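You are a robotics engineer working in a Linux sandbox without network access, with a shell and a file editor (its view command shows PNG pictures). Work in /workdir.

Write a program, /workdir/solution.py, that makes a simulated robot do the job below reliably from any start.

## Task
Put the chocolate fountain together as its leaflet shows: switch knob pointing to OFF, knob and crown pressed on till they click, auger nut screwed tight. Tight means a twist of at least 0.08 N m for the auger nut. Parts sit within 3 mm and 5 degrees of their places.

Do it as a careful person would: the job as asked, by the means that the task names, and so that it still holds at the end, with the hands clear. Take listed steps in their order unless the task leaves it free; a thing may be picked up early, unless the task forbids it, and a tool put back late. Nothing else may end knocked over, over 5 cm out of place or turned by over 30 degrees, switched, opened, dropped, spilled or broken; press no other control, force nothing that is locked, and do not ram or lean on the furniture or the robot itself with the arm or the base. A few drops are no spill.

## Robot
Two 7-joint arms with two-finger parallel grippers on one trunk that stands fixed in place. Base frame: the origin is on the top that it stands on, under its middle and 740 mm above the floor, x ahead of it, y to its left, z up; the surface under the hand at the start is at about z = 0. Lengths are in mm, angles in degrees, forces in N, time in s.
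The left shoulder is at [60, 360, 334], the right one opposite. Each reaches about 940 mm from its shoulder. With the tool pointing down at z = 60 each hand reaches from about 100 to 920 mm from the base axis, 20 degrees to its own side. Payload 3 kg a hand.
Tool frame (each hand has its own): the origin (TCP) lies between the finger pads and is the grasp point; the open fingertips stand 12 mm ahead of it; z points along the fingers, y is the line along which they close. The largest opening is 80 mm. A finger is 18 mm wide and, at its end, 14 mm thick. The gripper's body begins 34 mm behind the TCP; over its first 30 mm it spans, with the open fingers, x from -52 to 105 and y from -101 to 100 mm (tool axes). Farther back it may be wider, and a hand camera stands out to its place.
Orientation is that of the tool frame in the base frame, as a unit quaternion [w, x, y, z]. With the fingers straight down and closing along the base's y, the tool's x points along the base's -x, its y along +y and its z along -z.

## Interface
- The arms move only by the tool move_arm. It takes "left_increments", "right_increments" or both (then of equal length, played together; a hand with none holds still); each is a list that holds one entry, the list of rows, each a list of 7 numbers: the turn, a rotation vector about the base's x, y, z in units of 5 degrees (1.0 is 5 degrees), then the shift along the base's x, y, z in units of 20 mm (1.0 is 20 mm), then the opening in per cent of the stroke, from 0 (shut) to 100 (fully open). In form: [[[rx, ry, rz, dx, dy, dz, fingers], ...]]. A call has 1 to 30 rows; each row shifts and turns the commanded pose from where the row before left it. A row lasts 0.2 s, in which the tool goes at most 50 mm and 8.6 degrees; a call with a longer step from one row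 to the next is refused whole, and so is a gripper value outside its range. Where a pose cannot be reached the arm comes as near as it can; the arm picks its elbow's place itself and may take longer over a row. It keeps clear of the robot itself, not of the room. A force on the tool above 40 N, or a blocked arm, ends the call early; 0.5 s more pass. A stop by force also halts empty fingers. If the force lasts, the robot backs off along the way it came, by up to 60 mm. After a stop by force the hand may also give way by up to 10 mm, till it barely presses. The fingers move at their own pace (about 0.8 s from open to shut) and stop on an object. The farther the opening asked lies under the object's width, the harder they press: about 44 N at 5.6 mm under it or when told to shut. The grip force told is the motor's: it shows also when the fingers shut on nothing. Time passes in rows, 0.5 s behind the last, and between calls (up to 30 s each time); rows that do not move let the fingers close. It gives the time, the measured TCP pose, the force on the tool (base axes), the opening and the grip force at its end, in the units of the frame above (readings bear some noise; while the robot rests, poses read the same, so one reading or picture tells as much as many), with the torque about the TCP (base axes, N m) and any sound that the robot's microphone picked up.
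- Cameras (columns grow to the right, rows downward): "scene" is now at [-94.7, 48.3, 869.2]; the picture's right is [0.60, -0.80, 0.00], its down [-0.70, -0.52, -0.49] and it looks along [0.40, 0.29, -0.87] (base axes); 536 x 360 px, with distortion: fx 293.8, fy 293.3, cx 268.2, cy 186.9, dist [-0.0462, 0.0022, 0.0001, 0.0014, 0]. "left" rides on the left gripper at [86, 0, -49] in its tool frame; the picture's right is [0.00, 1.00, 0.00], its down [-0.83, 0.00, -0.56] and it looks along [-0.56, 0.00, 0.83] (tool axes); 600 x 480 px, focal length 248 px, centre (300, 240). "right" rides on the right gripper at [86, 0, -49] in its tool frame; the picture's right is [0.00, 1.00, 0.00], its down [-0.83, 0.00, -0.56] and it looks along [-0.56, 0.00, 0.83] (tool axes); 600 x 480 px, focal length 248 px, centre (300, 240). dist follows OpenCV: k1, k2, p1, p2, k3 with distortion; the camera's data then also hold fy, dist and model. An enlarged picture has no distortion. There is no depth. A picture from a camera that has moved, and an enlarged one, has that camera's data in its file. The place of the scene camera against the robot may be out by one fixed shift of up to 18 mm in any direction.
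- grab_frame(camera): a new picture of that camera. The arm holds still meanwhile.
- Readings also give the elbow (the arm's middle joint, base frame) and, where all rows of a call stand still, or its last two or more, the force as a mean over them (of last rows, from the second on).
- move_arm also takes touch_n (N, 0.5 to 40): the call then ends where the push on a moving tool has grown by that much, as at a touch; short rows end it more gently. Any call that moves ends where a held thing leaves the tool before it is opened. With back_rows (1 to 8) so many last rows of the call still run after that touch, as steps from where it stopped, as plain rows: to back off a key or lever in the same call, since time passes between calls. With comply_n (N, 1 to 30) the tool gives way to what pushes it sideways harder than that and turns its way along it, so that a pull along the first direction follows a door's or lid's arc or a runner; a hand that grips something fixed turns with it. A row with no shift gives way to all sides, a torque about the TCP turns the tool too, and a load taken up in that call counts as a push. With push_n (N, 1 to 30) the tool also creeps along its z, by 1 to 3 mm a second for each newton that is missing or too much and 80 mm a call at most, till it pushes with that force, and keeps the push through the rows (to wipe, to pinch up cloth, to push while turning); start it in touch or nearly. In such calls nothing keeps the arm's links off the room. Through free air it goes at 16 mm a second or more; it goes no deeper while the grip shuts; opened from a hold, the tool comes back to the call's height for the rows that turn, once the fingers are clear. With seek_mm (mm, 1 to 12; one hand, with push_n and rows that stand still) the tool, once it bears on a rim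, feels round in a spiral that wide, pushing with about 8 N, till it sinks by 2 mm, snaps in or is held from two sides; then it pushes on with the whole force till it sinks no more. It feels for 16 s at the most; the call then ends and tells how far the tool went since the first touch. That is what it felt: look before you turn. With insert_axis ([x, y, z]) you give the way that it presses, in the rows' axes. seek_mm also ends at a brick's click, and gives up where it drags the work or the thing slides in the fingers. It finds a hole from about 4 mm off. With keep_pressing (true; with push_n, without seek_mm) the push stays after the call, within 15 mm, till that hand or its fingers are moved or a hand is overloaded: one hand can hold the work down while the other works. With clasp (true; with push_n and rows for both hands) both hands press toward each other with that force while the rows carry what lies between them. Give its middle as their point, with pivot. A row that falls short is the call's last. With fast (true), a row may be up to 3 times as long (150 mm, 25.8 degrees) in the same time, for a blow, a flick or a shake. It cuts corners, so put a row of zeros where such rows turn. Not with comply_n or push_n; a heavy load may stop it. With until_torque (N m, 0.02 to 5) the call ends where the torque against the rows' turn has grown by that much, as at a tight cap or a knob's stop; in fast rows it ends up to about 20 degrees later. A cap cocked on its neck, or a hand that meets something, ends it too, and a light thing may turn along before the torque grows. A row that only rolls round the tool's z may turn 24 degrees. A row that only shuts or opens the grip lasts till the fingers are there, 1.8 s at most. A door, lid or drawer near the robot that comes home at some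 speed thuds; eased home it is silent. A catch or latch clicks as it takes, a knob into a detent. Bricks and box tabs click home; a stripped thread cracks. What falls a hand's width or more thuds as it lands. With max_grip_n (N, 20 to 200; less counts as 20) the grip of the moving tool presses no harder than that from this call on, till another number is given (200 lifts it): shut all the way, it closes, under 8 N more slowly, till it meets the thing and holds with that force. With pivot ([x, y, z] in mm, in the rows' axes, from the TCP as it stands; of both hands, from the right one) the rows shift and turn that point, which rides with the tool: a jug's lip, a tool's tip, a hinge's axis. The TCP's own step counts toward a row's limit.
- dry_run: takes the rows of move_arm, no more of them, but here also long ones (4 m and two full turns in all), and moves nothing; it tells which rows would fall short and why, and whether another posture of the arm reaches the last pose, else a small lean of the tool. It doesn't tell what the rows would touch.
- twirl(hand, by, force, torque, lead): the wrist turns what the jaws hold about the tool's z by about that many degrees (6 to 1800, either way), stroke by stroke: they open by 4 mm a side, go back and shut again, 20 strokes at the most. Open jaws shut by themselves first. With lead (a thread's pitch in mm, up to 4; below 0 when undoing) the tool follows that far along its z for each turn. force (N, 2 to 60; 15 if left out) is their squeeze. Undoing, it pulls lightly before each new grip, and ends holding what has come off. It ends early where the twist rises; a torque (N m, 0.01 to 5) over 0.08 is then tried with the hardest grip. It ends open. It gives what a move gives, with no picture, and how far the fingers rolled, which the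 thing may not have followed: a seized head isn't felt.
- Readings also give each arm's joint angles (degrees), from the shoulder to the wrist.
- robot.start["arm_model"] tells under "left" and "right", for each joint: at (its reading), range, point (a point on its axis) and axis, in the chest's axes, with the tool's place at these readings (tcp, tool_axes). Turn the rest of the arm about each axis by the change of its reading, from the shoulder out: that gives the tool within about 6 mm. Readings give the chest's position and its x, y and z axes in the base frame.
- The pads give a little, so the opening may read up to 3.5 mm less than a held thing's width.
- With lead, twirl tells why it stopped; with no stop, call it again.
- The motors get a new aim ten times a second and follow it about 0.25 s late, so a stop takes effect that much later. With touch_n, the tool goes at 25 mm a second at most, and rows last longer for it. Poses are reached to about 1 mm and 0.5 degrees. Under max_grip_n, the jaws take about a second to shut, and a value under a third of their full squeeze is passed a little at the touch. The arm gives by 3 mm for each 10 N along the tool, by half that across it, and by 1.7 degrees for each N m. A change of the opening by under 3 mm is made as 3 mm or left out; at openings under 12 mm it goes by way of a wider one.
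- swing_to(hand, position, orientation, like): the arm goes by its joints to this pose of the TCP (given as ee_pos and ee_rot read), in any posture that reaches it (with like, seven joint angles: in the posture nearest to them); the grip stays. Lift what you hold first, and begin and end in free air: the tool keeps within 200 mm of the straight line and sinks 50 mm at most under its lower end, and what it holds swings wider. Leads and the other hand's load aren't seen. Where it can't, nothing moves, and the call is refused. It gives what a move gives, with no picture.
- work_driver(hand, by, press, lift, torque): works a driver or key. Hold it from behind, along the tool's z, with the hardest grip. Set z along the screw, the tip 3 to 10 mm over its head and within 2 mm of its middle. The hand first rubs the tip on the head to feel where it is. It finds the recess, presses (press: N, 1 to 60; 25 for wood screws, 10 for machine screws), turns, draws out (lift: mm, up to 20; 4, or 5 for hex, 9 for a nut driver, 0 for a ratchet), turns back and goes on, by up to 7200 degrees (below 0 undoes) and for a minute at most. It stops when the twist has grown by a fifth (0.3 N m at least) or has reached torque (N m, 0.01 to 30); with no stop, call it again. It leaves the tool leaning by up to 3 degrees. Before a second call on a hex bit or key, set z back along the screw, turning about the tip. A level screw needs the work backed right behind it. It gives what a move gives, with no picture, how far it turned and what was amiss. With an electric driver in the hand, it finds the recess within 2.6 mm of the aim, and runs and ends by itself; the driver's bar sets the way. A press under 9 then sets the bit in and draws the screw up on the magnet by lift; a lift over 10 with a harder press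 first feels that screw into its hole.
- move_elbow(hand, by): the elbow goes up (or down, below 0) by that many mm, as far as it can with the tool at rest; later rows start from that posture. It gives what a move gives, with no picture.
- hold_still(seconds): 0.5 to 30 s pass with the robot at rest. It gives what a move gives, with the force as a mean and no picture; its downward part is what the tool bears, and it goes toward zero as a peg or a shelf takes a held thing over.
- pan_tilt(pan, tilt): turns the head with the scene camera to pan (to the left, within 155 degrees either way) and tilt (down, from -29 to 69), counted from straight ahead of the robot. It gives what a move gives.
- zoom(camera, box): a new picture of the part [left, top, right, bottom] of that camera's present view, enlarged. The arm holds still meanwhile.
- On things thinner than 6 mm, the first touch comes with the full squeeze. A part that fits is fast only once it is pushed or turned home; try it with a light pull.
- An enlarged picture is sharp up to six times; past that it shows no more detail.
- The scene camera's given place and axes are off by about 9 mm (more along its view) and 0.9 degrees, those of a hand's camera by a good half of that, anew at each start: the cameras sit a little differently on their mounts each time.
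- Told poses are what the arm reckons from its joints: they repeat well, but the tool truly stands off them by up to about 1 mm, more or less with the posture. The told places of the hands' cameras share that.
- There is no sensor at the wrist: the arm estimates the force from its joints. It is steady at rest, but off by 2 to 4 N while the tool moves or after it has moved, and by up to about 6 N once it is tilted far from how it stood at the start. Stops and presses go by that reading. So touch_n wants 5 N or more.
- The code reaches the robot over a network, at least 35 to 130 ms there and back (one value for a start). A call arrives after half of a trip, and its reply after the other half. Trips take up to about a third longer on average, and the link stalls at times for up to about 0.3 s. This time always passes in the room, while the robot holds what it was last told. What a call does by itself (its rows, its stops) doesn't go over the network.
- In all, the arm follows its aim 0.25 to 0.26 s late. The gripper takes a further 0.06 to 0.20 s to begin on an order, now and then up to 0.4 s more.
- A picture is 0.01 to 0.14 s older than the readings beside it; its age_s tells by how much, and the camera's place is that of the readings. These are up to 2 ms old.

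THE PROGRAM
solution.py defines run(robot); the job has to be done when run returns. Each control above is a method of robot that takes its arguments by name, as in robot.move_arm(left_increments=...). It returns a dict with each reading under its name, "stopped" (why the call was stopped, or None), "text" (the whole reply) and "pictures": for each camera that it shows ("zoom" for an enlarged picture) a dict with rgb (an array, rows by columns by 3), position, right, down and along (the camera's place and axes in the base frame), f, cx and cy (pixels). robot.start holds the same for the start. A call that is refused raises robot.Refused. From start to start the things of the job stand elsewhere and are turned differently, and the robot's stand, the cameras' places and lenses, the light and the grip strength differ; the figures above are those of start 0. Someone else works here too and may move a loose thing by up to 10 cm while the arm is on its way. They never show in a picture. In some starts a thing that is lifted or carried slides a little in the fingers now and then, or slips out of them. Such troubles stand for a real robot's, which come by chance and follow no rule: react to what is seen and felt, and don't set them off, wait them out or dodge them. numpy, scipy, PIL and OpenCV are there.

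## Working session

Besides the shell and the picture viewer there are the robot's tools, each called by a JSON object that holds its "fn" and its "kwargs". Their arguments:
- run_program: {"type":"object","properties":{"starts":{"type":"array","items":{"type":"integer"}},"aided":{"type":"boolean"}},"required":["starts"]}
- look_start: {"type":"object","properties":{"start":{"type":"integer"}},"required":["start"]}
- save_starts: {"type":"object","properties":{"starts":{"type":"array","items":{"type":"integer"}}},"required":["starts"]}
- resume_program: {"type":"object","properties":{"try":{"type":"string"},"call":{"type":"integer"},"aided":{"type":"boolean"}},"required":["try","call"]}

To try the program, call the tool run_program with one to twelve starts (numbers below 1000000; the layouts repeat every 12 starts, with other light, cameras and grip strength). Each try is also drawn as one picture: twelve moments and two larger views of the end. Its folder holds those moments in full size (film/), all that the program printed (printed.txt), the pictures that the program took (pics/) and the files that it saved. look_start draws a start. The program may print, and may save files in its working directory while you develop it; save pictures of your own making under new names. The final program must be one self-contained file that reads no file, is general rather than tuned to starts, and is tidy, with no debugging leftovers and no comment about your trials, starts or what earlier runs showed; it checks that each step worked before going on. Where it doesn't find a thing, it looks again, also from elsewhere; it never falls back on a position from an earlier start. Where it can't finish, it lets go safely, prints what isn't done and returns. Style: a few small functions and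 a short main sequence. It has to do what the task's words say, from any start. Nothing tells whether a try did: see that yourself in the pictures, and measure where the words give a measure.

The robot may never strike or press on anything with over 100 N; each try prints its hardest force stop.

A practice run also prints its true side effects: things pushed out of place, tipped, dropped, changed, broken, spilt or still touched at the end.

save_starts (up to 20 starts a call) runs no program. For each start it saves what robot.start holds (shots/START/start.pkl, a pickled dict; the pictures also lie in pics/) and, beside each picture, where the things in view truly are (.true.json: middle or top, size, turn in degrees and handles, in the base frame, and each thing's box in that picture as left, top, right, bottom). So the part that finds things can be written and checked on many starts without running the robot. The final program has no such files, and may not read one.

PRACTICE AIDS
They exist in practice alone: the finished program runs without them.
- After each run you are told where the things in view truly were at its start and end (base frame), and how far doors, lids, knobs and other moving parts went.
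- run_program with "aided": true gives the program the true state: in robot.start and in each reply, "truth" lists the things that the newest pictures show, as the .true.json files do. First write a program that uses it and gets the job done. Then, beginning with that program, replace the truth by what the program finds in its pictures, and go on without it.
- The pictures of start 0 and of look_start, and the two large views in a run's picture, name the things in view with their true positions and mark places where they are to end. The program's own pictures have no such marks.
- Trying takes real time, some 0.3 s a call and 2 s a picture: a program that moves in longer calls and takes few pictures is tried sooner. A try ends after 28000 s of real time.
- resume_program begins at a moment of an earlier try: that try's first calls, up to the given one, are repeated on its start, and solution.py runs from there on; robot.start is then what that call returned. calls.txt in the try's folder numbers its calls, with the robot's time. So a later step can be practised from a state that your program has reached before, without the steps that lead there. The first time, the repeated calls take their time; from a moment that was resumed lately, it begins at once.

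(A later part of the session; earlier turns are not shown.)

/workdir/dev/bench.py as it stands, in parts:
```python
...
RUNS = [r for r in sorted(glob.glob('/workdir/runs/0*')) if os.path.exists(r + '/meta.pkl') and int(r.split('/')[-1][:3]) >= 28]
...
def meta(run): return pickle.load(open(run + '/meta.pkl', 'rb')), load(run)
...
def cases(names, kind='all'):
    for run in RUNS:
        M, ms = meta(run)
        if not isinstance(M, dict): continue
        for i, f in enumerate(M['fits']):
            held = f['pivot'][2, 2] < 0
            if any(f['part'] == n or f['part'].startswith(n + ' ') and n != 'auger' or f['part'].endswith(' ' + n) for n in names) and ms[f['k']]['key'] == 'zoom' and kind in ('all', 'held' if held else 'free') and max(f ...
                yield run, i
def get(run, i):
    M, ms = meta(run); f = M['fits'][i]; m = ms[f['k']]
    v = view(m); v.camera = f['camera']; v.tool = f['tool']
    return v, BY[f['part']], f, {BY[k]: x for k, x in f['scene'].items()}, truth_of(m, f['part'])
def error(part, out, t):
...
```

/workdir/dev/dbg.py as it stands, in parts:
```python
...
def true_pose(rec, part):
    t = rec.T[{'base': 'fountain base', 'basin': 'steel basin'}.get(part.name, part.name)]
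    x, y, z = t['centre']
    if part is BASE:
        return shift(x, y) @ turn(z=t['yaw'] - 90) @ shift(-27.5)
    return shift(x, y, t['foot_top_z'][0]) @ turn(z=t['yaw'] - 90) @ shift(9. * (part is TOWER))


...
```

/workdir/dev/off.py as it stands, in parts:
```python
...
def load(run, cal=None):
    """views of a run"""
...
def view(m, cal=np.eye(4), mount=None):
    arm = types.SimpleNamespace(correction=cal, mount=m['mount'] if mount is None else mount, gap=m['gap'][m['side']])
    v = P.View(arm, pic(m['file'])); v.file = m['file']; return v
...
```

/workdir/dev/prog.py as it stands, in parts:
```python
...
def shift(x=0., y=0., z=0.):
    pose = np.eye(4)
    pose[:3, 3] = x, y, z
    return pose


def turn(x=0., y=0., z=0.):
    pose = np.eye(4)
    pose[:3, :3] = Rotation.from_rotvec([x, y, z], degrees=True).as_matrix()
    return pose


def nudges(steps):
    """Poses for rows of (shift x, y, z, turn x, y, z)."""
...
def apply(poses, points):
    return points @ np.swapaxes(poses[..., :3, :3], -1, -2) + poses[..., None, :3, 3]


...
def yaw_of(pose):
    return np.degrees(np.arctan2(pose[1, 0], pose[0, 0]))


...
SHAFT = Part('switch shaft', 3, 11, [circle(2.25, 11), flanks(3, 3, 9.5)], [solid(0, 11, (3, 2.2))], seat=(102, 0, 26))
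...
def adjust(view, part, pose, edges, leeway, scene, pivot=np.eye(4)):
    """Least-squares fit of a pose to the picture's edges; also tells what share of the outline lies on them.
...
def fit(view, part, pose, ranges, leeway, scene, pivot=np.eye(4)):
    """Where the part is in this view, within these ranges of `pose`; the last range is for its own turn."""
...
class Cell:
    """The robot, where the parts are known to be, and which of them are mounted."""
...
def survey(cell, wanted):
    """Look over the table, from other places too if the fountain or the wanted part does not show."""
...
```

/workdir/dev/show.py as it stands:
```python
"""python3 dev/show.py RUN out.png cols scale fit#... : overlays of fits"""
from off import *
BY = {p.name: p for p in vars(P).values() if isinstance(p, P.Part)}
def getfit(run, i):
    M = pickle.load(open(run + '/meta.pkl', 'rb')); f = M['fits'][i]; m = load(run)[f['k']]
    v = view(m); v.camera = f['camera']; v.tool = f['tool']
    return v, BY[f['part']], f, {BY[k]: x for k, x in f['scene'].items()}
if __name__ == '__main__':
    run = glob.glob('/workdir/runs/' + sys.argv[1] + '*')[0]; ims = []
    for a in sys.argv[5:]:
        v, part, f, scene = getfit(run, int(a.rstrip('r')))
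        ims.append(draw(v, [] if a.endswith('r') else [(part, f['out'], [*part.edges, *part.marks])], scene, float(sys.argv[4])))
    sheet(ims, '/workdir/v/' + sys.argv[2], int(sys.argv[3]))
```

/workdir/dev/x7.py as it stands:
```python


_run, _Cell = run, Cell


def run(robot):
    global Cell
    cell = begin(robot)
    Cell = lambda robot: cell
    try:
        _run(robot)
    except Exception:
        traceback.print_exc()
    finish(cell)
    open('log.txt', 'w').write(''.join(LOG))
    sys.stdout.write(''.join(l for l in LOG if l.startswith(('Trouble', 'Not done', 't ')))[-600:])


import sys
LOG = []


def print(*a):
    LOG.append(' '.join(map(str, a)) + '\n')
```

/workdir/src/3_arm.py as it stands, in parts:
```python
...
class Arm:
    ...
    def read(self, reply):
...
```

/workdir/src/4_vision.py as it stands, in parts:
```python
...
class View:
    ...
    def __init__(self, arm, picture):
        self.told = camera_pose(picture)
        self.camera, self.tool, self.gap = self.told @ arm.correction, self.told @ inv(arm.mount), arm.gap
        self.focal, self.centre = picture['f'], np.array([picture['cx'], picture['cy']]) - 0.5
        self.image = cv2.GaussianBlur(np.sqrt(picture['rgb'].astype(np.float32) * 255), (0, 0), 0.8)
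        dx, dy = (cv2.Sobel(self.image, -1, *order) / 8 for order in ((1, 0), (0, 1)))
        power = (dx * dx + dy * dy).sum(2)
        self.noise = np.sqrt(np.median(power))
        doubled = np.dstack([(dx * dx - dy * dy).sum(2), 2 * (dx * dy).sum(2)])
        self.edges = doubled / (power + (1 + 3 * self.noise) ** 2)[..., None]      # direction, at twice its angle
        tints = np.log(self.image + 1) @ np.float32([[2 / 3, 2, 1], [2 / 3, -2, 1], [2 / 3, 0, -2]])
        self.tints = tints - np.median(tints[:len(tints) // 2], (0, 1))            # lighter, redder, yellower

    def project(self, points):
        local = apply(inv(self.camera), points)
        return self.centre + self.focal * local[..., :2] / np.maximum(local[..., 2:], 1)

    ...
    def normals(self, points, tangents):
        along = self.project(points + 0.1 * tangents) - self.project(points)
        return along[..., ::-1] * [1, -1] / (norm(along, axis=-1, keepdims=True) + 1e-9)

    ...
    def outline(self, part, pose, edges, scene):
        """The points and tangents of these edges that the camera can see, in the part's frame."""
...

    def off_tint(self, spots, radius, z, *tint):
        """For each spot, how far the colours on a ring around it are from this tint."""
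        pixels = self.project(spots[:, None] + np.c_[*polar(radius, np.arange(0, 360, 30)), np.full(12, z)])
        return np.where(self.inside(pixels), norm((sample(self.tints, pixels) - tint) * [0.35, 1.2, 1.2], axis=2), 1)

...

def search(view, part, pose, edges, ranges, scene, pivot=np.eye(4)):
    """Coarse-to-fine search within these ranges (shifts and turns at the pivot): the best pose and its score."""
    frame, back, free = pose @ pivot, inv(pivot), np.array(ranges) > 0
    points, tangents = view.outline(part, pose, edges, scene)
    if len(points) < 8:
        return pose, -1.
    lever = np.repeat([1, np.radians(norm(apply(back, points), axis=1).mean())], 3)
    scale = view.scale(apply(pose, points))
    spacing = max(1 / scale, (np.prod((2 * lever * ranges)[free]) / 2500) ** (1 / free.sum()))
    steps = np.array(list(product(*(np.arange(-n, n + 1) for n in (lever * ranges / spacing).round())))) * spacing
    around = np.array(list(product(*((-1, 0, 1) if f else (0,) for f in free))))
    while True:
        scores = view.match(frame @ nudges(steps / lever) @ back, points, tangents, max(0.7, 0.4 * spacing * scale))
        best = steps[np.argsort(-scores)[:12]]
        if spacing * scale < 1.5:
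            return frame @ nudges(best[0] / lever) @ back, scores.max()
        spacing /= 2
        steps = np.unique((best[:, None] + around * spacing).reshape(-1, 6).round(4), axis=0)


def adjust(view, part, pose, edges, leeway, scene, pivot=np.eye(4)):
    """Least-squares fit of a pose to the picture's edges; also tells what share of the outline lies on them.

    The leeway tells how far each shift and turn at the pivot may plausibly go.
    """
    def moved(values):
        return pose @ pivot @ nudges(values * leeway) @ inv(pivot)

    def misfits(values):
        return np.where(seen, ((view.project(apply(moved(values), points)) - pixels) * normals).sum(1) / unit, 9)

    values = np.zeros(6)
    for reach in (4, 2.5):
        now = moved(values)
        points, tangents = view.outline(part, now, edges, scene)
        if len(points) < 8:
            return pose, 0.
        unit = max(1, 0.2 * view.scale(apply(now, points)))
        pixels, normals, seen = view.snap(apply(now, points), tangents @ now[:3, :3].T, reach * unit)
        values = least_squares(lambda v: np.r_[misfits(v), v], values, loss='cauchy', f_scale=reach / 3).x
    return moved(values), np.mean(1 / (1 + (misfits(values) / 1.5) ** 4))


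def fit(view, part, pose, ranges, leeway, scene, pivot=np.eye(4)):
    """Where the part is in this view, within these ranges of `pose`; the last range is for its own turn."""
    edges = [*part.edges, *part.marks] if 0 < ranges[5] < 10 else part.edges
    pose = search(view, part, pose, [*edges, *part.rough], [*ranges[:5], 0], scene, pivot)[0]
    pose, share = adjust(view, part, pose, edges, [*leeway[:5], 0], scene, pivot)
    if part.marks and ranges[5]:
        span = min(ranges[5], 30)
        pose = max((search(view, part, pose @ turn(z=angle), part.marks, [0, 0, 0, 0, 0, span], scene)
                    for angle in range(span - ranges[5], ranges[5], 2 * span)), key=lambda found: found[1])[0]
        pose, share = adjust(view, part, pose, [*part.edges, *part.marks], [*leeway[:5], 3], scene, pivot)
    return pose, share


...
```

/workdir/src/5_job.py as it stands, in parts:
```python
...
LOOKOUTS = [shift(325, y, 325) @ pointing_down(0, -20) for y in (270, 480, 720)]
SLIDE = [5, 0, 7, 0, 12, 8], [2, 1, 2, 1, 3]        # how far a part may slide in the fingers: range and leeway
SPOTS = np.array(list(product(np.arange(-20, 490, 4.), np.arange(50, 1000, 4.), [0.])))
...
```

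View /workdir/v/a.png

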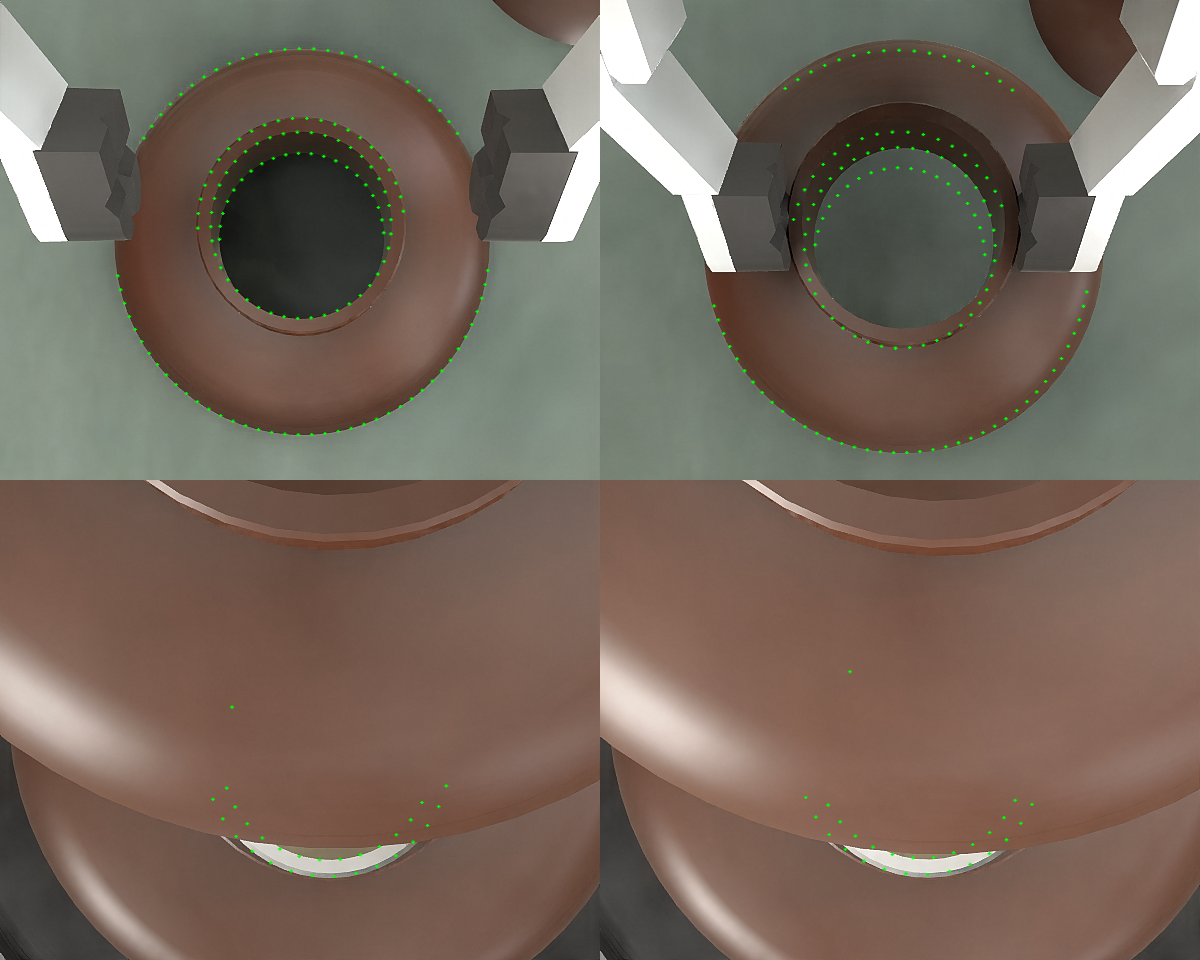

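View /workdir/v/b.png

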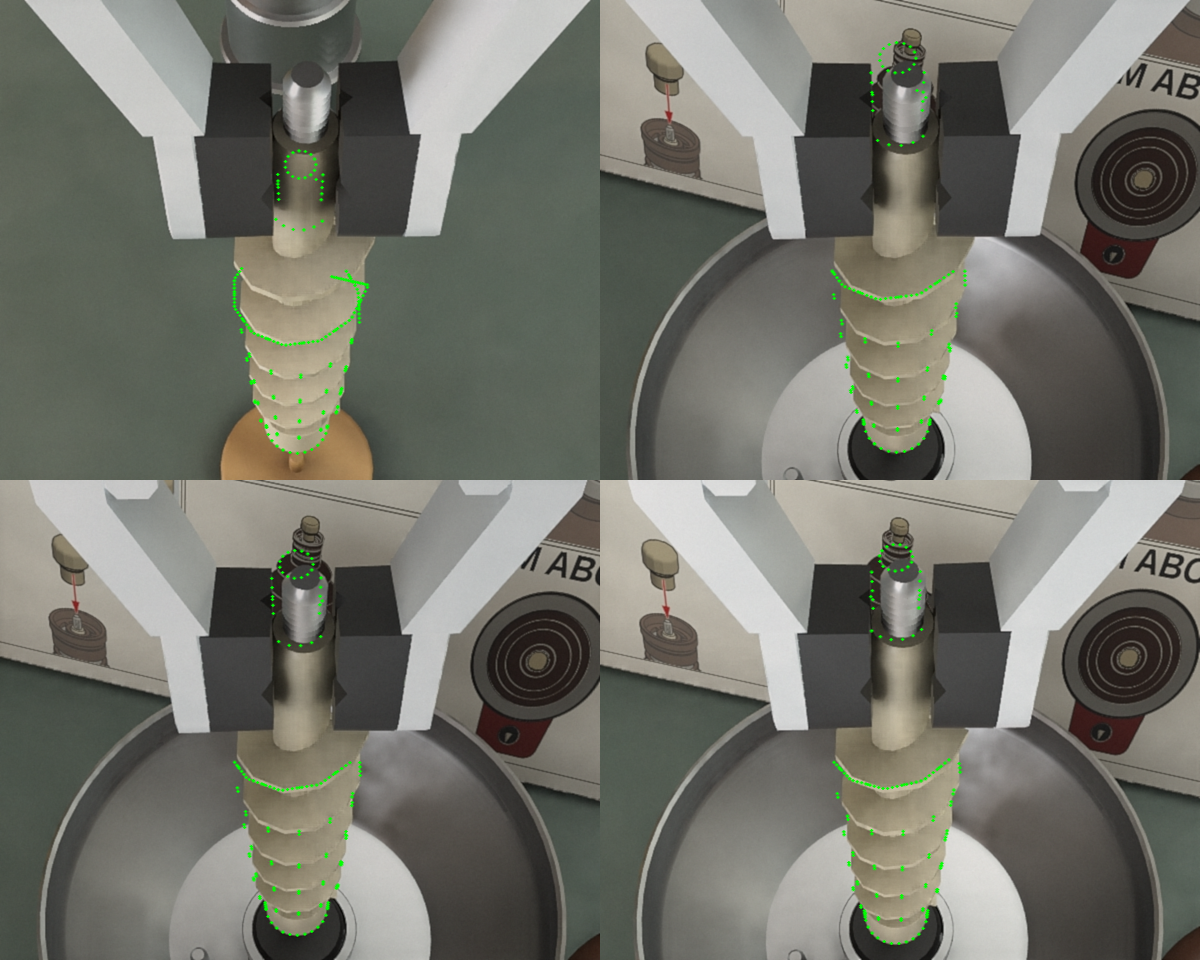

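```bash
cd /workdir/dev; python3 show.py 039_start37 a.png 3 0.7 135 136 137 138 139 141; export OMP_NUM_THREADS=1 OPENBLAS_NUM_THREADS=1; time python3 bench.py knob,basin,auger,tower,tier,crown,nut held 0
```

```text
('auger', np.True_) 46 share min/5%/med 0.51 0.65 0.84 time 0.34 med [ 0.18  0.02 -0.29 -0.18  0.27] sd [1.4  0.88 2.72 8.59 0.65]
      038_start27 86 [-0.59  0.42  0.68 28.53  0.76] 0.78
      038_start27 88 [ 1.38  0.97 -2.85 26.32  0.57] 0.73
      038_start27 90 [ 1.49  0.65 -2.46 25.97  0.39] 0.71
      038_start27 92 [ 1.34  1.44 -2.29 27.84  0.76] 0.7
      038_start27 94 [ 1.76  0.89 -2.58 24.63  0.54] 0.74
      038_start31 59 [-0.4  -2.17  2.58 -0.16  0.09] 0.71
      039_start37 69 [ 1.1   0.52 -2.01 -4.05  0.27] 0.7
      039_start39 74 [ 1.42  1.57 -6.07 -2.97  0.29] 0.67
      039_start39 76 [ 2.58 -0.12 -7.1  -1.54  0.28] 0.7
      039_start42 60 [ 1.16  0.46 -3.29 -5.33  0.28] 0.68
      039_start45 60 [ 2.98  2.1  -5.53 -1.23  1.01] 0.68
      039_start47 60 [-1.4  -2.66 -7.66  1.93  3.64] 0.51
      ... 15
('auger nut', np.True_) 34 share min/5%/med 0.63 0.68 0.9 time 0.08 med [ 0.04  0.4  -0.56  0.    0.19] sd [1.2  1.09 2.   0.   4.28]
      037_start2 78 [ 0.61 -0.13  2.17  0.   10.49] 0.91
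      038_start24 138 [-1.73  0.51 -0.4   0.   -0.64] 0.88
      038_start29 126 [ 0.73  1.64 -6.26  0.    3.27] 0.87
      038_start29 127 [-0.38  0.2  -3.31  0.   -3.88] 0.92
      039_start37 136 [ 1.3  -0.86 -0.66  0.    5.36] 0.77
      039_start37 137 [-0.14 -0.42 -4.54  0.   11.14] 0.81
      039_start37 139 [ 5.03  3.79 -5.2   0.    2.93] 0.68
      039_start37 141 [ 1.83 -3.16 -2.87  0.   -1.92] 0.63
      039_start38 127 [ 0.38 -0.59  3.36  0.   11.94] 0.88
      039_start38 128 [  1.15  -0.6    3.16   0.   -11.39] 0.89
      039_start41 128 [-0.5   0.63 -2.55  0.    8.43] 0.87
      039_start45 127 [ 0.73  0.74 -0.2   0.    3.13] 0.84
      ... 14
('basin', np.True_) 37 share min/5%/med 0.76 0.86 0.91 time 0.27 med [ 0.1   0.04 -0.35 -0.13  0.17] sd [0.62 0.71 0.41 0.41 0.24]
('crown', np.True_) 19 share min/5%/med 0.95 0.97 0.99 time 0.16 med [ 0.58  0.58 -0.49  0.    0.2 ] sd [0.76 0.51 0.41 0.   0.1 ]
('large tier', np.True_) 33 share min/5%/med 0.53 0.58 0.92 time 0.21 med [ 0.08  0.28 -0.32  0.    0.18] sd [0.55 0.62 0.6  0.   1.08]
      039_start39 102 [ 0.01  0.41 -2.02  0.    3.58] 0.53
      039_start39 104 [ 0.13  0.32 -1.49  0.    2.94] 0.58
      039_start39 106 [ 1.28  0.27 -1.47  0.    2.99] 0.6
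      039_start39 108 [ 0.71 -0.25 -1.3   0.    2.8 ] 0.58
      039_start43 86 [-0.41  0.21  0.47  0.    1.89] 0.83
('medium tier', np.True_) 49 share min/5%/med 0.48 0.64 0.94 time 0.16 med [ 0.    0.19 -0.35  0.    0.2 ] sd [0.77 0.59 0.94 0.   0.81]
      038_start29 97 [-0.31 -0.2   1.36  0.   -0.76] 0.91
      038_start31 96 [ 0.26 -0.71 -2.38  0.   -1.58] 0.71
      038_start31 97 [ 0.29 -0.13 -2.08  0.   -2.44] 0.67
      038_start31 103 [ 0.71 -1.02 -0.58  0.    2.9 ] 0.56
      039_start40 98 [-2.03  0.49  0.5   0.    0.11] 0.93
      039_start40 100 [-1.85  0.42 -0.52  0.   -0.38] 0.95
      039_start42 97 [-1.87  0.63 -5.17  0.    3.54] 0.48
('small tier', np.True_) 20 share min/5%/med 0.92 0.93 0.97 time 0.17 med [ 0.    0.34 -0.16  0.    0.27] sd [0.54 0.48 0.37 0.   0.36]
('switch knob', np.True_) 90 share min/5%/med 0.61 0.79 0.97 time 0.13 med [-0.09  0.   -0.2  -0.05  0.34] sd [0.82 0.71 1.14 0.57 2.21]
      038_start24 27 [-1.34 -0.51 -0.34 -0.16 -1.62] 1.0
      038_start25 26 [-2.02  0.75  0.89  0.31  0.75] 0.97
      038_start27 26 [-0.6   0.78  1.31  0.2   2.62] 1.0
      038_start27 27 [-0.98 -0.3   2.2  -0.2  -2.59] 0.97
      038_start28 41 [ 0.85 -2.   -0.5   0.63  0.15] 0.99
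      038_start29 26 [ 0.44  1.1   2.44 -0.01  1.13] 0.97
      038_start29 27 [ 0.45 -0.08  2.16 -0.11 -0.39] 0.97
      038_start30 26 [-0.19 -0.12  2.17  0.07  2.05] 0.78
      038_start31 26 [ 0.42 -1.34 -1.07 -0.64  6.13] 0.84
      039_start36 26 [ 1.43 -0.36  1.3   0.21  4.24] 0.96
      039_start37 39 [-2.08  1.9  -4.78 -0.05  7.58] 0.7
      039_start37 41 [ 1.27  0.83 -1.89  0.26 -2.02] 0.8
      ... 23
('tower', np.True_) 32 share min/5%/med 0.77 0.77 0.92 time 0.39 med [ 0.32  0.11 -0.37 -0.12  0.19] sd [0.75 0.65 0.57 0.37 0.27]
      039_start40 74 [-1.56  0.65 -0.42  0.15 -0.47] 0.91
real	0m50.089s
user	1m27.440s
sys	0m7.221s
```

View /workdir/v/a.png

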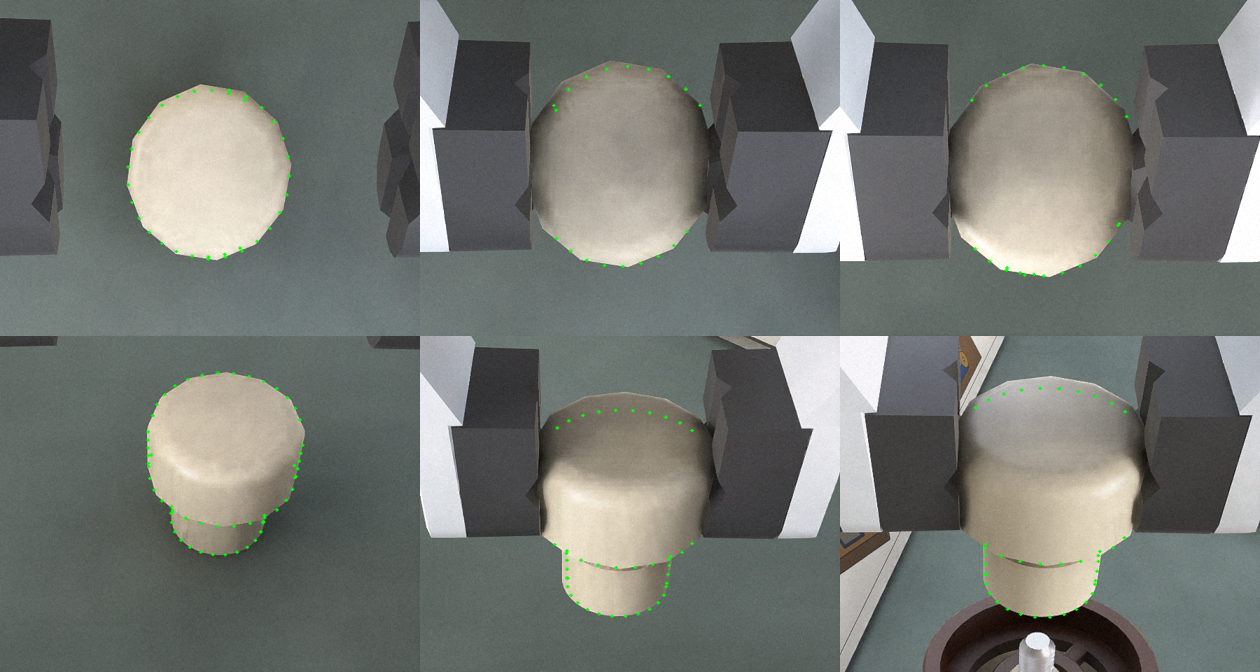

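```bash
cd /workdir/dev; cat > bench2.py <<'E'
"""python3 bench2.py ref | python3 bench2.py PARTS n : how often the in-hand fit misses the best known pose after a made-up slide"""
from bench import *
ALL = 'knob,basin,auger,tower,tier,crown,nut'.split(',')
def best_known(a):
    run, i = a
    v, part, f, scene, t = get(run, i); rng = np.random.default_rng(i); pv = f['pivot']
    starts = [f['pose'], f['out']]
    if t is not None:
        for p in list(starts):
            e = error(part, p, t); starts.append(shift(*-e[:3]) @ p)
            if t['tilt'] == 0:
                q = shift(*p[:3, 3]) @ turn(z=P.yaw_of(p)); e = error(part, q, t); starts.append(shift(*-e[:3]) @ q @ turn(z=-e[3] * (part is P.AUGER)))
    edges = [*part.edges, *part.marks]
    res = [P.adjust(v, part, s @ pv @ P.nudges(rng.normal(0, 1, 6) * [.7, .7, .7, .7, 1, 1] * (k > 0)) @ inv(pv), edges, [2, 1, 2, 1, 3, 3 * bool(part.marks)], scene, pv) for s in starts for k in range(3)]
    out, share = max(res, key=lambda r: r[1])
    return (run, i), (out, share, error(part, out, t), part.name)
def trial(a):
    run, i, seed = a
    v, part, f, scene, t = get(run, i); ref, rs, _, _ = REF[run, i]; pv = f['pivot']
    rng = np.random.default_rng(seed * 1000 + i)
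    size = np.array([1, .7, 1, 1, 1.5, 1.5]) if seed % 2 == 0 else np.array([4, 1, 5, 3, 10, 5])
    pose = ref @ pv @ P.nudges(rng.uniform(-1, 1, 6) * size) @ inv(pv)
    t0 = time.time(); out, share = P.fit(v, part, pose, *P.SLIDE, scene, pv)
    d = (out - ref)[:3, 3]
    return run.split('/')[-1], i, part.name, seed % 2, share, rs, d, np.degrees(np.arccos(min(1, out[:3, 2] @ ref[:3, 2]))), time.time() - t0
if __name__ == '__main__':
    cv2.setNumThreads(1)
    if sys.argv[1] == 'ref':
        REF = dict(Pool(2).map(best_known, list(cases(ALL, 'held')), 8)); pickle.dump(REF, open('ref.pkl', 'wb'))
        for n in sorted({r[3] for r in REF.values()}):
            rs = {k: r for k, r in REF.items() if r[3] == n}; S = [r[1] for r in rs.values()]
            print(n, len(rs), np.percentile(S, [0, 5, 25, 50]).round(2), [(k[0][-11:], k[1], round(r[1], 2), r[2]) for k, r in rs.items() if r[1] < 0.78][:6])
    else:
        REF = pickle.load(open('ref.pkl', 'rb'))
        C = [(r, i, s) for r, i in cases(ALL if sys.argv[1] == 'all' else sys.argv[1].split(','), 'held') if (r, i) in REF for s in range(int(sys.argv[2]))]
        R = Pool(2).map(trial, C, 8)
        for key in sorted({(r[2], r[3]) for r in R}):
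            rs = [r for r in R if (r[2], r[3]) == key]
            bad = [r for r in rs if r[4] < r[5] - 0.06 and norm(r[6]) > 1.2]
            far = [r for r in rs if norm(r[6][:2]) > 1.5]
            print(key, len(rs), 'missed', len(bad), 'far', len(far), 'median xy/z/tilt', np.median([[norm(r[6][:2]), abs(r[6][2]), r[7]] for r in rs], 0), 'time', np.mean([r[8] for r in rs]).round(2), [(r[0][-11:], r[1], round(float(r[4]), 2), round(float(r[5]), 2)) for r in bad[:3]])
E
export OMP_NUM_THREADS=1 OPENBLAS_NUM_THREADS=1; time python3 bench2.py ref; time python3 bench2.py all 2
```

```text
auger 46 [0.69 0.74 0.84 0.86] [('038_start27', 88, np.float64(0.74), array([-0.76,  0.67, -0.37, 29.49, -0.63])), ('038_start27', 92, np.float64(0.75), array([-0.88,  1.09,  1.12, 30.02, -1.53])), ('039_start39', 74, np.float64(0.69), array([ 0.48, -0.37,  0.4 , -1.37,  0.38])), ('039_start39', 76, np.float64(0.72), array([ 0.07, -1.64,  1.75, -0.06,  0.38]))]
auger nut 34 [0.81 0.86 0.91 0.94] []
basin 37 [0.86 0.88 0.9  0.93] []
crown 19 [0.97 0.98 0.99 1.  ] []
large tier 33 [0.84 0.87 0.92 0.95] []
medium tier 49 [0.91 0.92 0.95 0.96] []
small tier 20 [0.93 0.93 0.97 0.98] []
switch knob 90 [0.89 0.95 0.97 0.98] []
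tower 32 [0.84 0.87 0.91 0.93] []
('auger', 0) 46 missed 11 far 7 median xy/z/tilt [0.06 0.04 0.04] time 0.34 [('028_start0', 13, 0.71, 0.87), ('037_start2', 12, 0.66, 0.83), ('038_start27', 94, 0.61, 0.78)]
('auger', 1) 46 missed 26 far 24 median xy/z/tilt [2.08 0.44 1.25] time 0.33 [('028_start0', 15, 0.55, 0.85), ('034_start2', 25, 0.6, 0.84), ('035_start2', 10, 0.51, 0.86)]
('auger nut', 0) 34 missed 7 far 5 median xy/z/tilt [0.17 0.15 0.65] time 0.08 [('038_start24', 142, 0.74, 0.92), ('038_start29', 127, 0.85, 0.94), ('039_start37', 141, 0.59, 0.95)]
('auger nut', 1) 34 missed 12 far 13 median xy/z/tilt [0.99 0.8  3.76] time 0.08 [('037_start2', 77, 0.38, 0.91), ('037_start2', 82, 0.6, 0.94), ('038_start24', 137, 0.75, 0.88)]
('basin', 0) 37 missed 0 far 0 median xy/z/tilt [0.01 0.01 0.01] time 0.29 []
('basin', 1) 37 missed 1 far 1 median xy/z/tilt [0.01 0.01 0.01] time 0.28 [('028_start0', 1, 0.44, 0.95)]
('crown', 0) 19 missed 0 far 0 median xy/z/tilt [0.03 0.01 0.04] time 0.15 []
('crown', 1) 19 missed 4 far 3 median xy/z/tilt [0.08 0.04 0.1 ] time 0.15 [('037_start2', 69, 0.54, 1.0), ('038_start28', 132, 0.52, 0.99), ('038_start29', 118, 0.61, 1.0)]
('large tier', 0) 33 missed 0 far 0 median xy/z/tilt [0.02 0.01 0.04] time 0.22 []
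('large tier', 1) 33 missed 13 far 11 median xy/z/tilt [0.05 0.02 0.17] time 0.22 [('028_start0', 39, 0.54, 0.94), ('037_start2', 36, 0.45, 0.95), ('038_start28', 101, 0.48, 0.95)]
('medium tier', 0) 49 missed 3 far 0 median xy/z/tilt [0.01 0.01 0.03] time 0.18 [('039_start38', 98, 0.5, 0.91), ('039_start43', 98, 0.83, 0.92), ('039_start45', 98, 0.59, 0.92)]
('medium tier', 1) 49 missed 14 far 11 median xy/z/tilt [0.03 0.03 0.09] time 0.19 [('037_start2', 52, 0.54, 0.96), ('038_start24', 110, 0.4, 0.96), ('038_start28', 113, 0.43, 0.98)]
('small tier', 0) 20 missed 4 far 3 median xy/z/tilt [0.02 0.01 0.06] time 0.18 [('037_start2', 60, 0.52, 1.0), ('038_start24', 120, 0.52, 1.0), ('039_start40', 112, 0.62, 0.97)]
('small tier', 1) 20 missed 2 far 2 median xy/z/tilt [0.01 0.01 0.05] time 0.17 [('038_start28', 125, 0.43, 0.98), ('038_start29', 109, 0.55, 1.0)]
('switch knob', 0) 90 missed 17 far 13 median xy/z/tilt [0.05 0.05 0.14] time 0.15 [('038_start24', 26, 0.92, 1.0), ('038_start24', 27, 0.93, 1.0), ('038_start25', 26, 0.76, 0.97)]
('switch knob', 1) 90 missed 25 far 20 median xy/z/tilt [0.06 0.07 0.2 ] time 0.15 [('030_start2', 27, 0.65, 0.95), ('031_start2', 1, 0.5, 0.91), ('038_start24', 32, 0.75, 0.98)]
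('tower', 0) 32 missed 1 far 1 median xy/z/tilt [0.01 0.01 0.01] time 0.43 [('038_start28', 89, 0.58, 0.9)]
('tower', 1) 32 missed 24 far 22 median xy/z/tilt [3.58 0.86 1.77] time 0.45 [('028_start0', 27, 0.34, 0.94), ('028_start0', 29, 0.5, 0.84), ('037_start2', 24, 0.52, 0.86)]
real	1m53.073s
user	3m38.378s
sys	0m3.579s

real	1m41.828s
user	3m6.302s
sys	0m11.239s
```

```bash
cd /workdir; cp -r src /tmp/src_before_chamfer; python3 - <<'E'
p='src/4_vision.py'; s=open(p).read()
s=s.replace('''        power = (dx * dx + dy * dy).sum(2)
        self.noise = np.sqrt(np.median(power))
''','''        power = (dx * dx + dy * dy).sum(2)
        self.noise = np.sqrt(np.median(power))
        thin = cv2.Canny(np.int16(28 * dx), np.int16(28 * dy), 13 + 32 * self.noise, 16 + 48 * self.noise, L2gradient=True)
        across = np.arctan2(2 * (dx * dy).sum(2), (dx * dx - dy * dy).sum(2))
        self.distances = np.array([cv2.distanceTransform(np.uint8(thin * np.cos(across - angle) < 190), cv2.DIST_L2, 3)
                                   for angle in np.arange(12) * np.pi / 6])       # to the next edge of each direction
''')
s=s.replace('''    def off_tint(self''','''    def near(self, poses, points, tangents, tolerance):
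        """For each pose, what share of the outline has an edge along it within about so many pixels."""
        poses = np.float32(inv(self.camera) @ poses)[:, :3]
        x, y, z = np.moveaxis(poses @ np.float32(np.c_[points, np.ones(len(points))].T), 1, 0)
        u, v, w = np.moveaxis(poses[..., :3] @ np.float32(tangents.T), 1, 0)
        direction = np.rint(np.arctan2(v * z - y * w, u * z - x * w) * np.float32(12 / np.pi) + 6).astype(int) % 12
        column, row = (np.rint(middle + self.focal * side / np.maximum(z, 1)).astype(int).clip(0, size - 1)
                       for side, middle, size in zip((x, y), self.centre.tolist(), self.image.shape[1::-1]))
        return np.mean(1 / (1 + (self.distances[direction, row, column] / tolerance) ** 2), 1)

    def off_tint(self''')
a=s.index('def search('); b=s.index('def adjust(')
s=s[:a]+'''def search(view, part, pose, edges, ranges, scene, pivot=np.eye(4)):
    """Coarse-to-fine search within these ranges (shifts and turns at the pivot): the best pose and its score."""
    def moved(steps):
        return pose @ pivot @ nudges(steps * ranges) @ inv(pivot)

    points, tangents = view.outline(part, pose, edges, scene)
    if len(points) < 8:
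        return pose, -1.
    points, tangents = (values[::len(values) // 200 + 1] for values in (points, tangents))
    placed, rng = apply(pose, points), np.random.default_rng(0)
    slopes = np.sum((view.project(apply(moved(np.eye(6) / 100), points)) - view.project(placed)) * 100
                    * view.normals(placed, tangents @ pose[:3, :3].T), 2)
    stiffness = slopes @ slopes.T / len(points)
    count = 20 * 2 ** np.count_nonzero(ranges)
    steps = rng.uniform(-1, 1, (4 * count, 1, 6)) * rng.uniform(0, 1, (4 * count, 1, 1)) ** 0.4
    for survivors, tolerance in zip((160, 80, 40, 20, 10, 5, 1), np.geomspace(1.5 + np.trace(stiffness) ** 0.5 / 12, 1.5, 7)):
        scores = view.near(moved(steps.reshape(-1, 6)), points, tangents, tolerance).reshape(steps.shape[:2])
        scores -= 0.02 * ((steps * np.sign(ranges)) ** 2).sum(2)
        best = np.argsort(-scores.max(1))[:survivors]
        parents = steps[best, scores[best].argmax(1)]
        spread = inv(stiffness / (0.6 * tolerance) ** 2 + 12 * np.eye(6))
        steps = rng.multivariate_normal(np.zeros(6), spread, (len(best), 2 * count // len(best) + 1))
        steps = (parents[:, None] + steps - steps[:, :1] * (np.arange(steps.shape[1]) == 0)[:, None]).clip(-1.3, 1.3)
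    return moved(parents[0]), scores.max()


'''+s[b:]
open(p,'w').write(s)
p='src/5_job.py'; s=open(p).read()
s=s.replace("SLIDE = [5, 0, 7, 0, 12, 8]","SLIDE = [5, 1.5, 7, 4, 12, 8]")
open(p,'w').write(s)
E
sed -i 's/    pose = search(view, part, pose, \[\*edges, \*part.rough\], \[\*ranges\[:5\], 0\], scene, pivot)\[0\]/    pose = search(view, part, pose, [*edges, *part.rough], [*ranges[:5], ranges[5] * (0 < ranges[5] < 10)], scene, pivot)[0]/' src/4_vision.py
dev/build.sh dev/dbg.py dev/x7.py; cd dev; export OMP_NUM_THREADS=1 OPENBLAS_NUM_THREADS=1; time python3 bench2.py all 2
```

```text
1206 solution.py
('auger', 0) 46 missed 0 far 0 median xy/z/tilt [0.03 0.02 0.02] time 0.27 []
('auger', 1) 46 missed 0 far 0 median xy/z/tilt [0.03 0.02 0.02] time 0.25 []
('auger nut', 0) 34 missed 1 far 0 median xy/z/tilt [0.15 0.07 0.53] time 0.07 [('039_start45', 127, 0.5, 0.92)]
('auger nut', 1) 34 missed 2 far 1 median xy/z/tilt [0.15 0.11 0.57] time 0.06 [('039_start38', 127, 0.5, 0.9), ('039_start45', 127, 0.8, 0.92)]
('basin', 0) 37 missed 0 far 0 median xy/z/tilt [0.01 0.   0.01] time 0.27 []
('basin', 1) 37 missed 0 far 0 median xy/z/tilt [0.   0.   0.01] time 0.27 []
('crown', 0) 19 missed 0 far 0 median xy/z/tilt [0.05 0.02 0.07] time 0.13 []
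('crown', 1) 19 missed 0 far 0 median xy/z/tilt [0.03 0.02 0.07] time 0.13 []
('large tier', 0) 33 missed 0 far 0 median xy/z/tilt [0.02 0.01 0.05] time 0.2 []
('large tier', 1) 33 missed 0 far 0 median xy/z/tilt [0.01 0.01 0.05] time 0.21 []
('medium tier', 0) 49 missed 0 far 0 median xy/z/tilt [0.01 0.01 0.04] time 0.17 []
('medium tier', 1) 49 missed 0 far 0 median xy/z/tilt [0.02 0.01 0.04] time 0.18 []
('small tier', 0) 20 missed 0 far 0 median xy/z/tilt [0.02 0.01 0.04] time 0.15 []
('small tier', 1) 20 missed 0 far 0 median xy/z/tilt [0.01 0.01 0.04] time 0.15 []
('switch knob', 0) 90 missed 0 far 5 median xy/z/tilt [0.03 0.02 0.1 ] time 0.11 []
('switch knob', 1) 90 missed 2 far 2 median xy/z/tilt [0.03 0.03 0.09] time 0.11 [('039_start40', 27, 0.89, 0.98), ('039_start42', 27, 0.91, 0.99)]
('tower', 0) 32 missed 0 far 0 median xy/z/tilt [0.01 0.01 0.01] time 0.26 []
('tower', 1) 32 missed 0 far 0 median xy/z/tilt [0.01 0.   0.01] time 0.26 []
real	2m1.855s
user	3m44.850s
sys	0m14.259s
```

```bash
cd /workdir/dev; cat > bench3.py <<'E'
"""python3 bench3.py [stride] : repeats the recorded surveys and compares with the truth"""
from bench import *
import types
def triples():
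    for run in RUNS:
        M, ms = meta(run)
        if not isinstance(M, dict) or int(run.split('/')[-1][:3]) < 38: continue
        k = 0
        while k + 2 < len(ms):
            if all(m['key'] == 'left' for m in ms[k:k + 3]): yield run, k; k += 3
            else: k += 1
def one(a):
    run, k = a; M, ms = meta(run)
    cal = M['cal']['left'] if k else np.eye(4)
    views = [view(m, cal) for m in ms[k:k + 3]]
    T = {}
    for m in ms[:k + 3]:
        t = m['truth'] or []
        for x in (t['things'] if isinstance(t, dict) else t): T[x['name']] = x
    if not T: return []
    cell = P.Cell.__new__(P.Cell); cell.rng = np.random.default_rng(0); cell.left = types.SimpleNamespace(pose=np.eye(4))
    true = {p: true_pose(T, p) for p in (P.BASE, P.STAND, *P.STEPS) if NAMES.get(p.name, p.name) in T}
    true[P.SHAFT] = true[P.BASE] @ shift(*P.SHAFT.seat)
    cell.mounted = [P.BASE, P.SHAFT] + [p for p in P.STEPS if p in true and true[p][2, 3] > 20]
    cell.where = {p: true[p] for p in cell.mounted}
    it = iter(views * 3); P.reach = lambda *a, **k: 0; P.look = lambda arm: next(it)
    t0 = time.time()
    try: P.survey(cell, P.BASE)
    except P.Stuck: pass
    out = []
    for p in true:
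        if p in (P.SHAFT, P.AUGER) or p in cell.mounted and p is not P.BASE or T[NAMES.get(p.name, p.name)]['tilt'] > 3: continue
        e = norm((cell.where[p] - true[p])[:2, 3]) if p in cell.where else 999
        dy = abs((P.yaw_of(cell.where[p]) - P.yaw_of(true[p]) + 180) % 360 - 180) if p in cell.where and p in (P.BASE, P.KNOB) else 0
        out.append((run.split('/')[-1], k, p.name, e, dy, time.time() - t0))
    return out
if __name__ == '__main__':
    cv2.setNumThreads(1)
    R = sum(Pool(2).map(one, list(triples())[::int(sys.argv[1]) if len(sys.argv) > 1 else 1], 4), [])
    for n in sorted({r[2] for r in R}):
        rs = [r for r in R if r[2] == n]; E = np.array([r[3] for r in rs])
        print(n, len(rs), np.percentile(E, [50, 90, 98]).round(1), 'yaw>15:', sum(r[4] > 15 for r in rs), [(r[0], r[1], round(float(r[3]))) for r in rs if r[3] > 10][:7])
    print('time', np.mean([r[5] for r in R]))
E
export OMP_NUM_THREADS=1 OPENBLAS_NUM_THREADS=1; time python3 bench3.py 1
```

```text
auger nut 159 [1.4 4.4 7.4] yaw>15: 0 [('039_start38', 0, 13), ('039_start44', 0, 12)]
base 162 [0.  2.9 5.6] yaw>15: 0 []
basin 67 [1.8 5.2 6.8] yaw>15: 0 []
crown 151 [ 2.4  5.  10.3] yaw>15: 0 [('038_start28', 0, 11), ('039_start38', 0, 12), ('039_start44', 0, 12), ('039_start46', 0, 10)]
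drying stand 162 [1.4 4.1 7.5] yaw>15: 0 [('039_start38', 0, 12), ('039_start44', 0, 13)]
large tier 112 [1.4 3.8 8.3] yaw>15: 0 [('039_start44', 0, 11)]
medium tier 133 [1.5 4.5 9.6] yaw>15: 0 [('039_start38', 0, 13), ('039_start44', 0, 12)]
small tier 142 [ 1.4  4.4 10.1] yaw>15: 0 [('039_start38', 0, 13), ('039_start44', 0, 11), ('039_start46', 0, 13)]
switch knob 49 [ 2.4  7.4 13.9] yaw>15: 0 [('038_start27', 0, 11), ('039_start38', 0, 15), ('039_start44', 0, 14), ('039_start46', 0, 14)]
tower 98 [1.4 4.9 8.6] yaw>15: 0 [('038_start27', 0, 11), ('039_start44', 0, 11)]
time 6.3413538552488875
real	8m46.306s
user	15m26.444s
sys	1m33.484s
```

```bash
cd /workdir/dev; export OMP_NUM_THREADS=1 OPENBLAS_NUM_THREADS=1; time python3 bench.py base,shaft,knob,basin,auger,tower,tier,crown,nut free 0 | cut -c1-150
```

```text
('auger', np.False_) 67 share min/5%/med 0.72 0.79 0.85 time 0.34 med [-0.1   0.11  0.09  0.2   0.  ] sd [0.65 0.59 0.55 0.67 0.06]
      038_start27 85 [-1.35  1.18 -0.23  3.94  0.  ] 0.72
      038_start29 130 [-0.84  1.58  1.83  0.2   0.  ] 0.88
('auger nut', np.False_) 29 share min/5%/med 0.08 0.16 0.88 time 0.08 med [ 0.05  0.16 -0.49  0.    0.  ] sd [30.59 63.19 58.41  0.   26.41]
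      038_start29 125 [-0.26 -0.53  1.98  0.    0.  ] 0.87
      039_start37 135 [ 0.19 -0.11  3.18  0.    0.  ] 0.79
      039_start37 142 [  5.84   9.08  -3.51   0.   -74.75] 0.35
      039_start37 146 [ 108.56  178.14 -192.1     0.    -77.  ] 0.18
      039_start37 150 [ 109.24  179.12 -192.22    0.    -77.  ] 0.15
      039_start37 154 [  80.93 -229.3  -191.34    0.    -77.  ] 0.08
('base', np.False_) 35 share min/5%/med 0.26 0.9 0.94 time 0.21 med [-0.1   0.03 -0.08  0.27  0.  ] sd [12.6   3.84  0.31 38.97  0.  ]
      032_start2 46 [ 1.81 -0.86  0.05 -0.31  0.  ] 0.99
      033_start2 0 [ 1.27 -0.04  0.1  -0.31  0.  ] 0.26
      039_start38 43 [  9.11 -20.62   0.17  46.75   0.  ] 0.93
      039_start44 14 [ 53.97  -8.26   0.49 165.06   0.  ] 1.0
      039_start44 15 [ 54.46  -7.16   0.67 167.34   0.  ] 0.9
('basin', np.False_) 98 share min/5%/med 0.19 0.94 0.97 time 0.27 med [ 0.18  0.06 -0.55 -0.15  0.  ] sd [1.62 4.98 0.35 3.79 0.08]
      038_start24 44 [-14.57 -49.13  -0.11  37.43   0.  ] 0.19
('crown', np.False_) 19 share min/5%/med 0.93 0.94 0.98 time 0.1 med [ 0.46  0.41 -0.63  0.    0.  ] sd [0.7  0.44 0.36 0.   0.12]
('large tier', np.False_) 30 share min/5%/med 0.52 0.79 0.87 time 0.15 med [-0.04  0.18 -0.04  0.    0.  ] sd [0.61 0.61 2.01 0.   1.38]
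      039_start44 100 [ -1.48  -1.5  -10.91   0.    -7.3 ] 0.52
('medium tier', np.False_) 34 share min/5%/med 0.78 0.84 0.9 time 0.13 med [ 0.03  0.19 -0.59  0.    0.  ] sd [0.71 0.58 0.4  0.   0.22]
      039_start40 99 [-1.93  0.63 -0.8   0.    0.  ] 0.9
('small tier', np.False_) 20 share min/5%/med 0.85 0.87 0.94 time 0.12 med [ 0.14  0.19 -0.14  0.    0.05] sd [0.55 0.38 0.39 0.   0.13]
('switch knob', np.False_) 109 share min/5%/med 0.79 0.89 0.94 time 0.16 med [-0.22  0.07 -0.52 -0.02  0.  ] sd [0.71 0.59 1.1  0.46 0.5 ]
      038_start24 24 [-0.66  0.62  2.03  0.07  0.  ] 0.94
      038_start27 24 [-0.9   0.53  1.92  0.57  0.  ] 0.95
      038_start27 25 [-0.82  0.55  1.72  0.38  0.  ] 0.95
      038_start29 24 [ 0.55  0.82  3.09 -0.15  0.  ] 0.95
      038_start29 25 [ 0.45  1.13  2.89 -0.19  0.  ] 0.94
      038_start31 33 [ 0.55 -1.41 -1.19 -0.69  1.71] 0.94
      039_start40 24 [-0.72  0.46  1.72  0.73  0.  ] 0.93
      039_start40 25 [-0.69  0.26  2.19  0.83  0.  ] 0.94
      039_start40 33 [-0.36  0.71 -1.97  0.55  2.56] 0.96
      039_start41 24 [-0.41  0.36  2.29 -0.12  0.  ] 0.93
      039_start41 25 [-0.56  0.43  2.33 -0.14  0.  ] 0.93
      039_start42 24 [-0.33 -0.5   2.06  0.25  0.  ] 0.93
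      ... 16
('switch shaft', np.False_) 19 share min/5%/med 0.84 0.85 0.95 time 0.04
('tower', np.False_) 107 share min/5%/med 0.0 0.78 0.92 time 0.22 med [ 0.36  0.1   0.24 -0.07  0.  ] sd [ 7.41 21.23  9.55  3.93  9.43]
      029_start0 0 [ -55.82 -216.13   99.18   30.84  -97.95] 0.0
      039_start38 87 [ 0.82 -1.65  1.69  0.57  0.  ] 0.93
      039_start42 98 [ 0.41 -0.03  1.75  0.54  0.  ] 0.56
      039_start42 99 [0.36 0.18 1.52 0.54 0.  ] 0.45
      039_start42 100 [ 0.54 -0.48  1.68  0.54  0.  ] 0.61
      039_start44 74 [-52.77  41.88  -0.12  26.6    0.  ] 0.2
real	1m54.631s
user	3m34.957s
sys	0m5.098s
```

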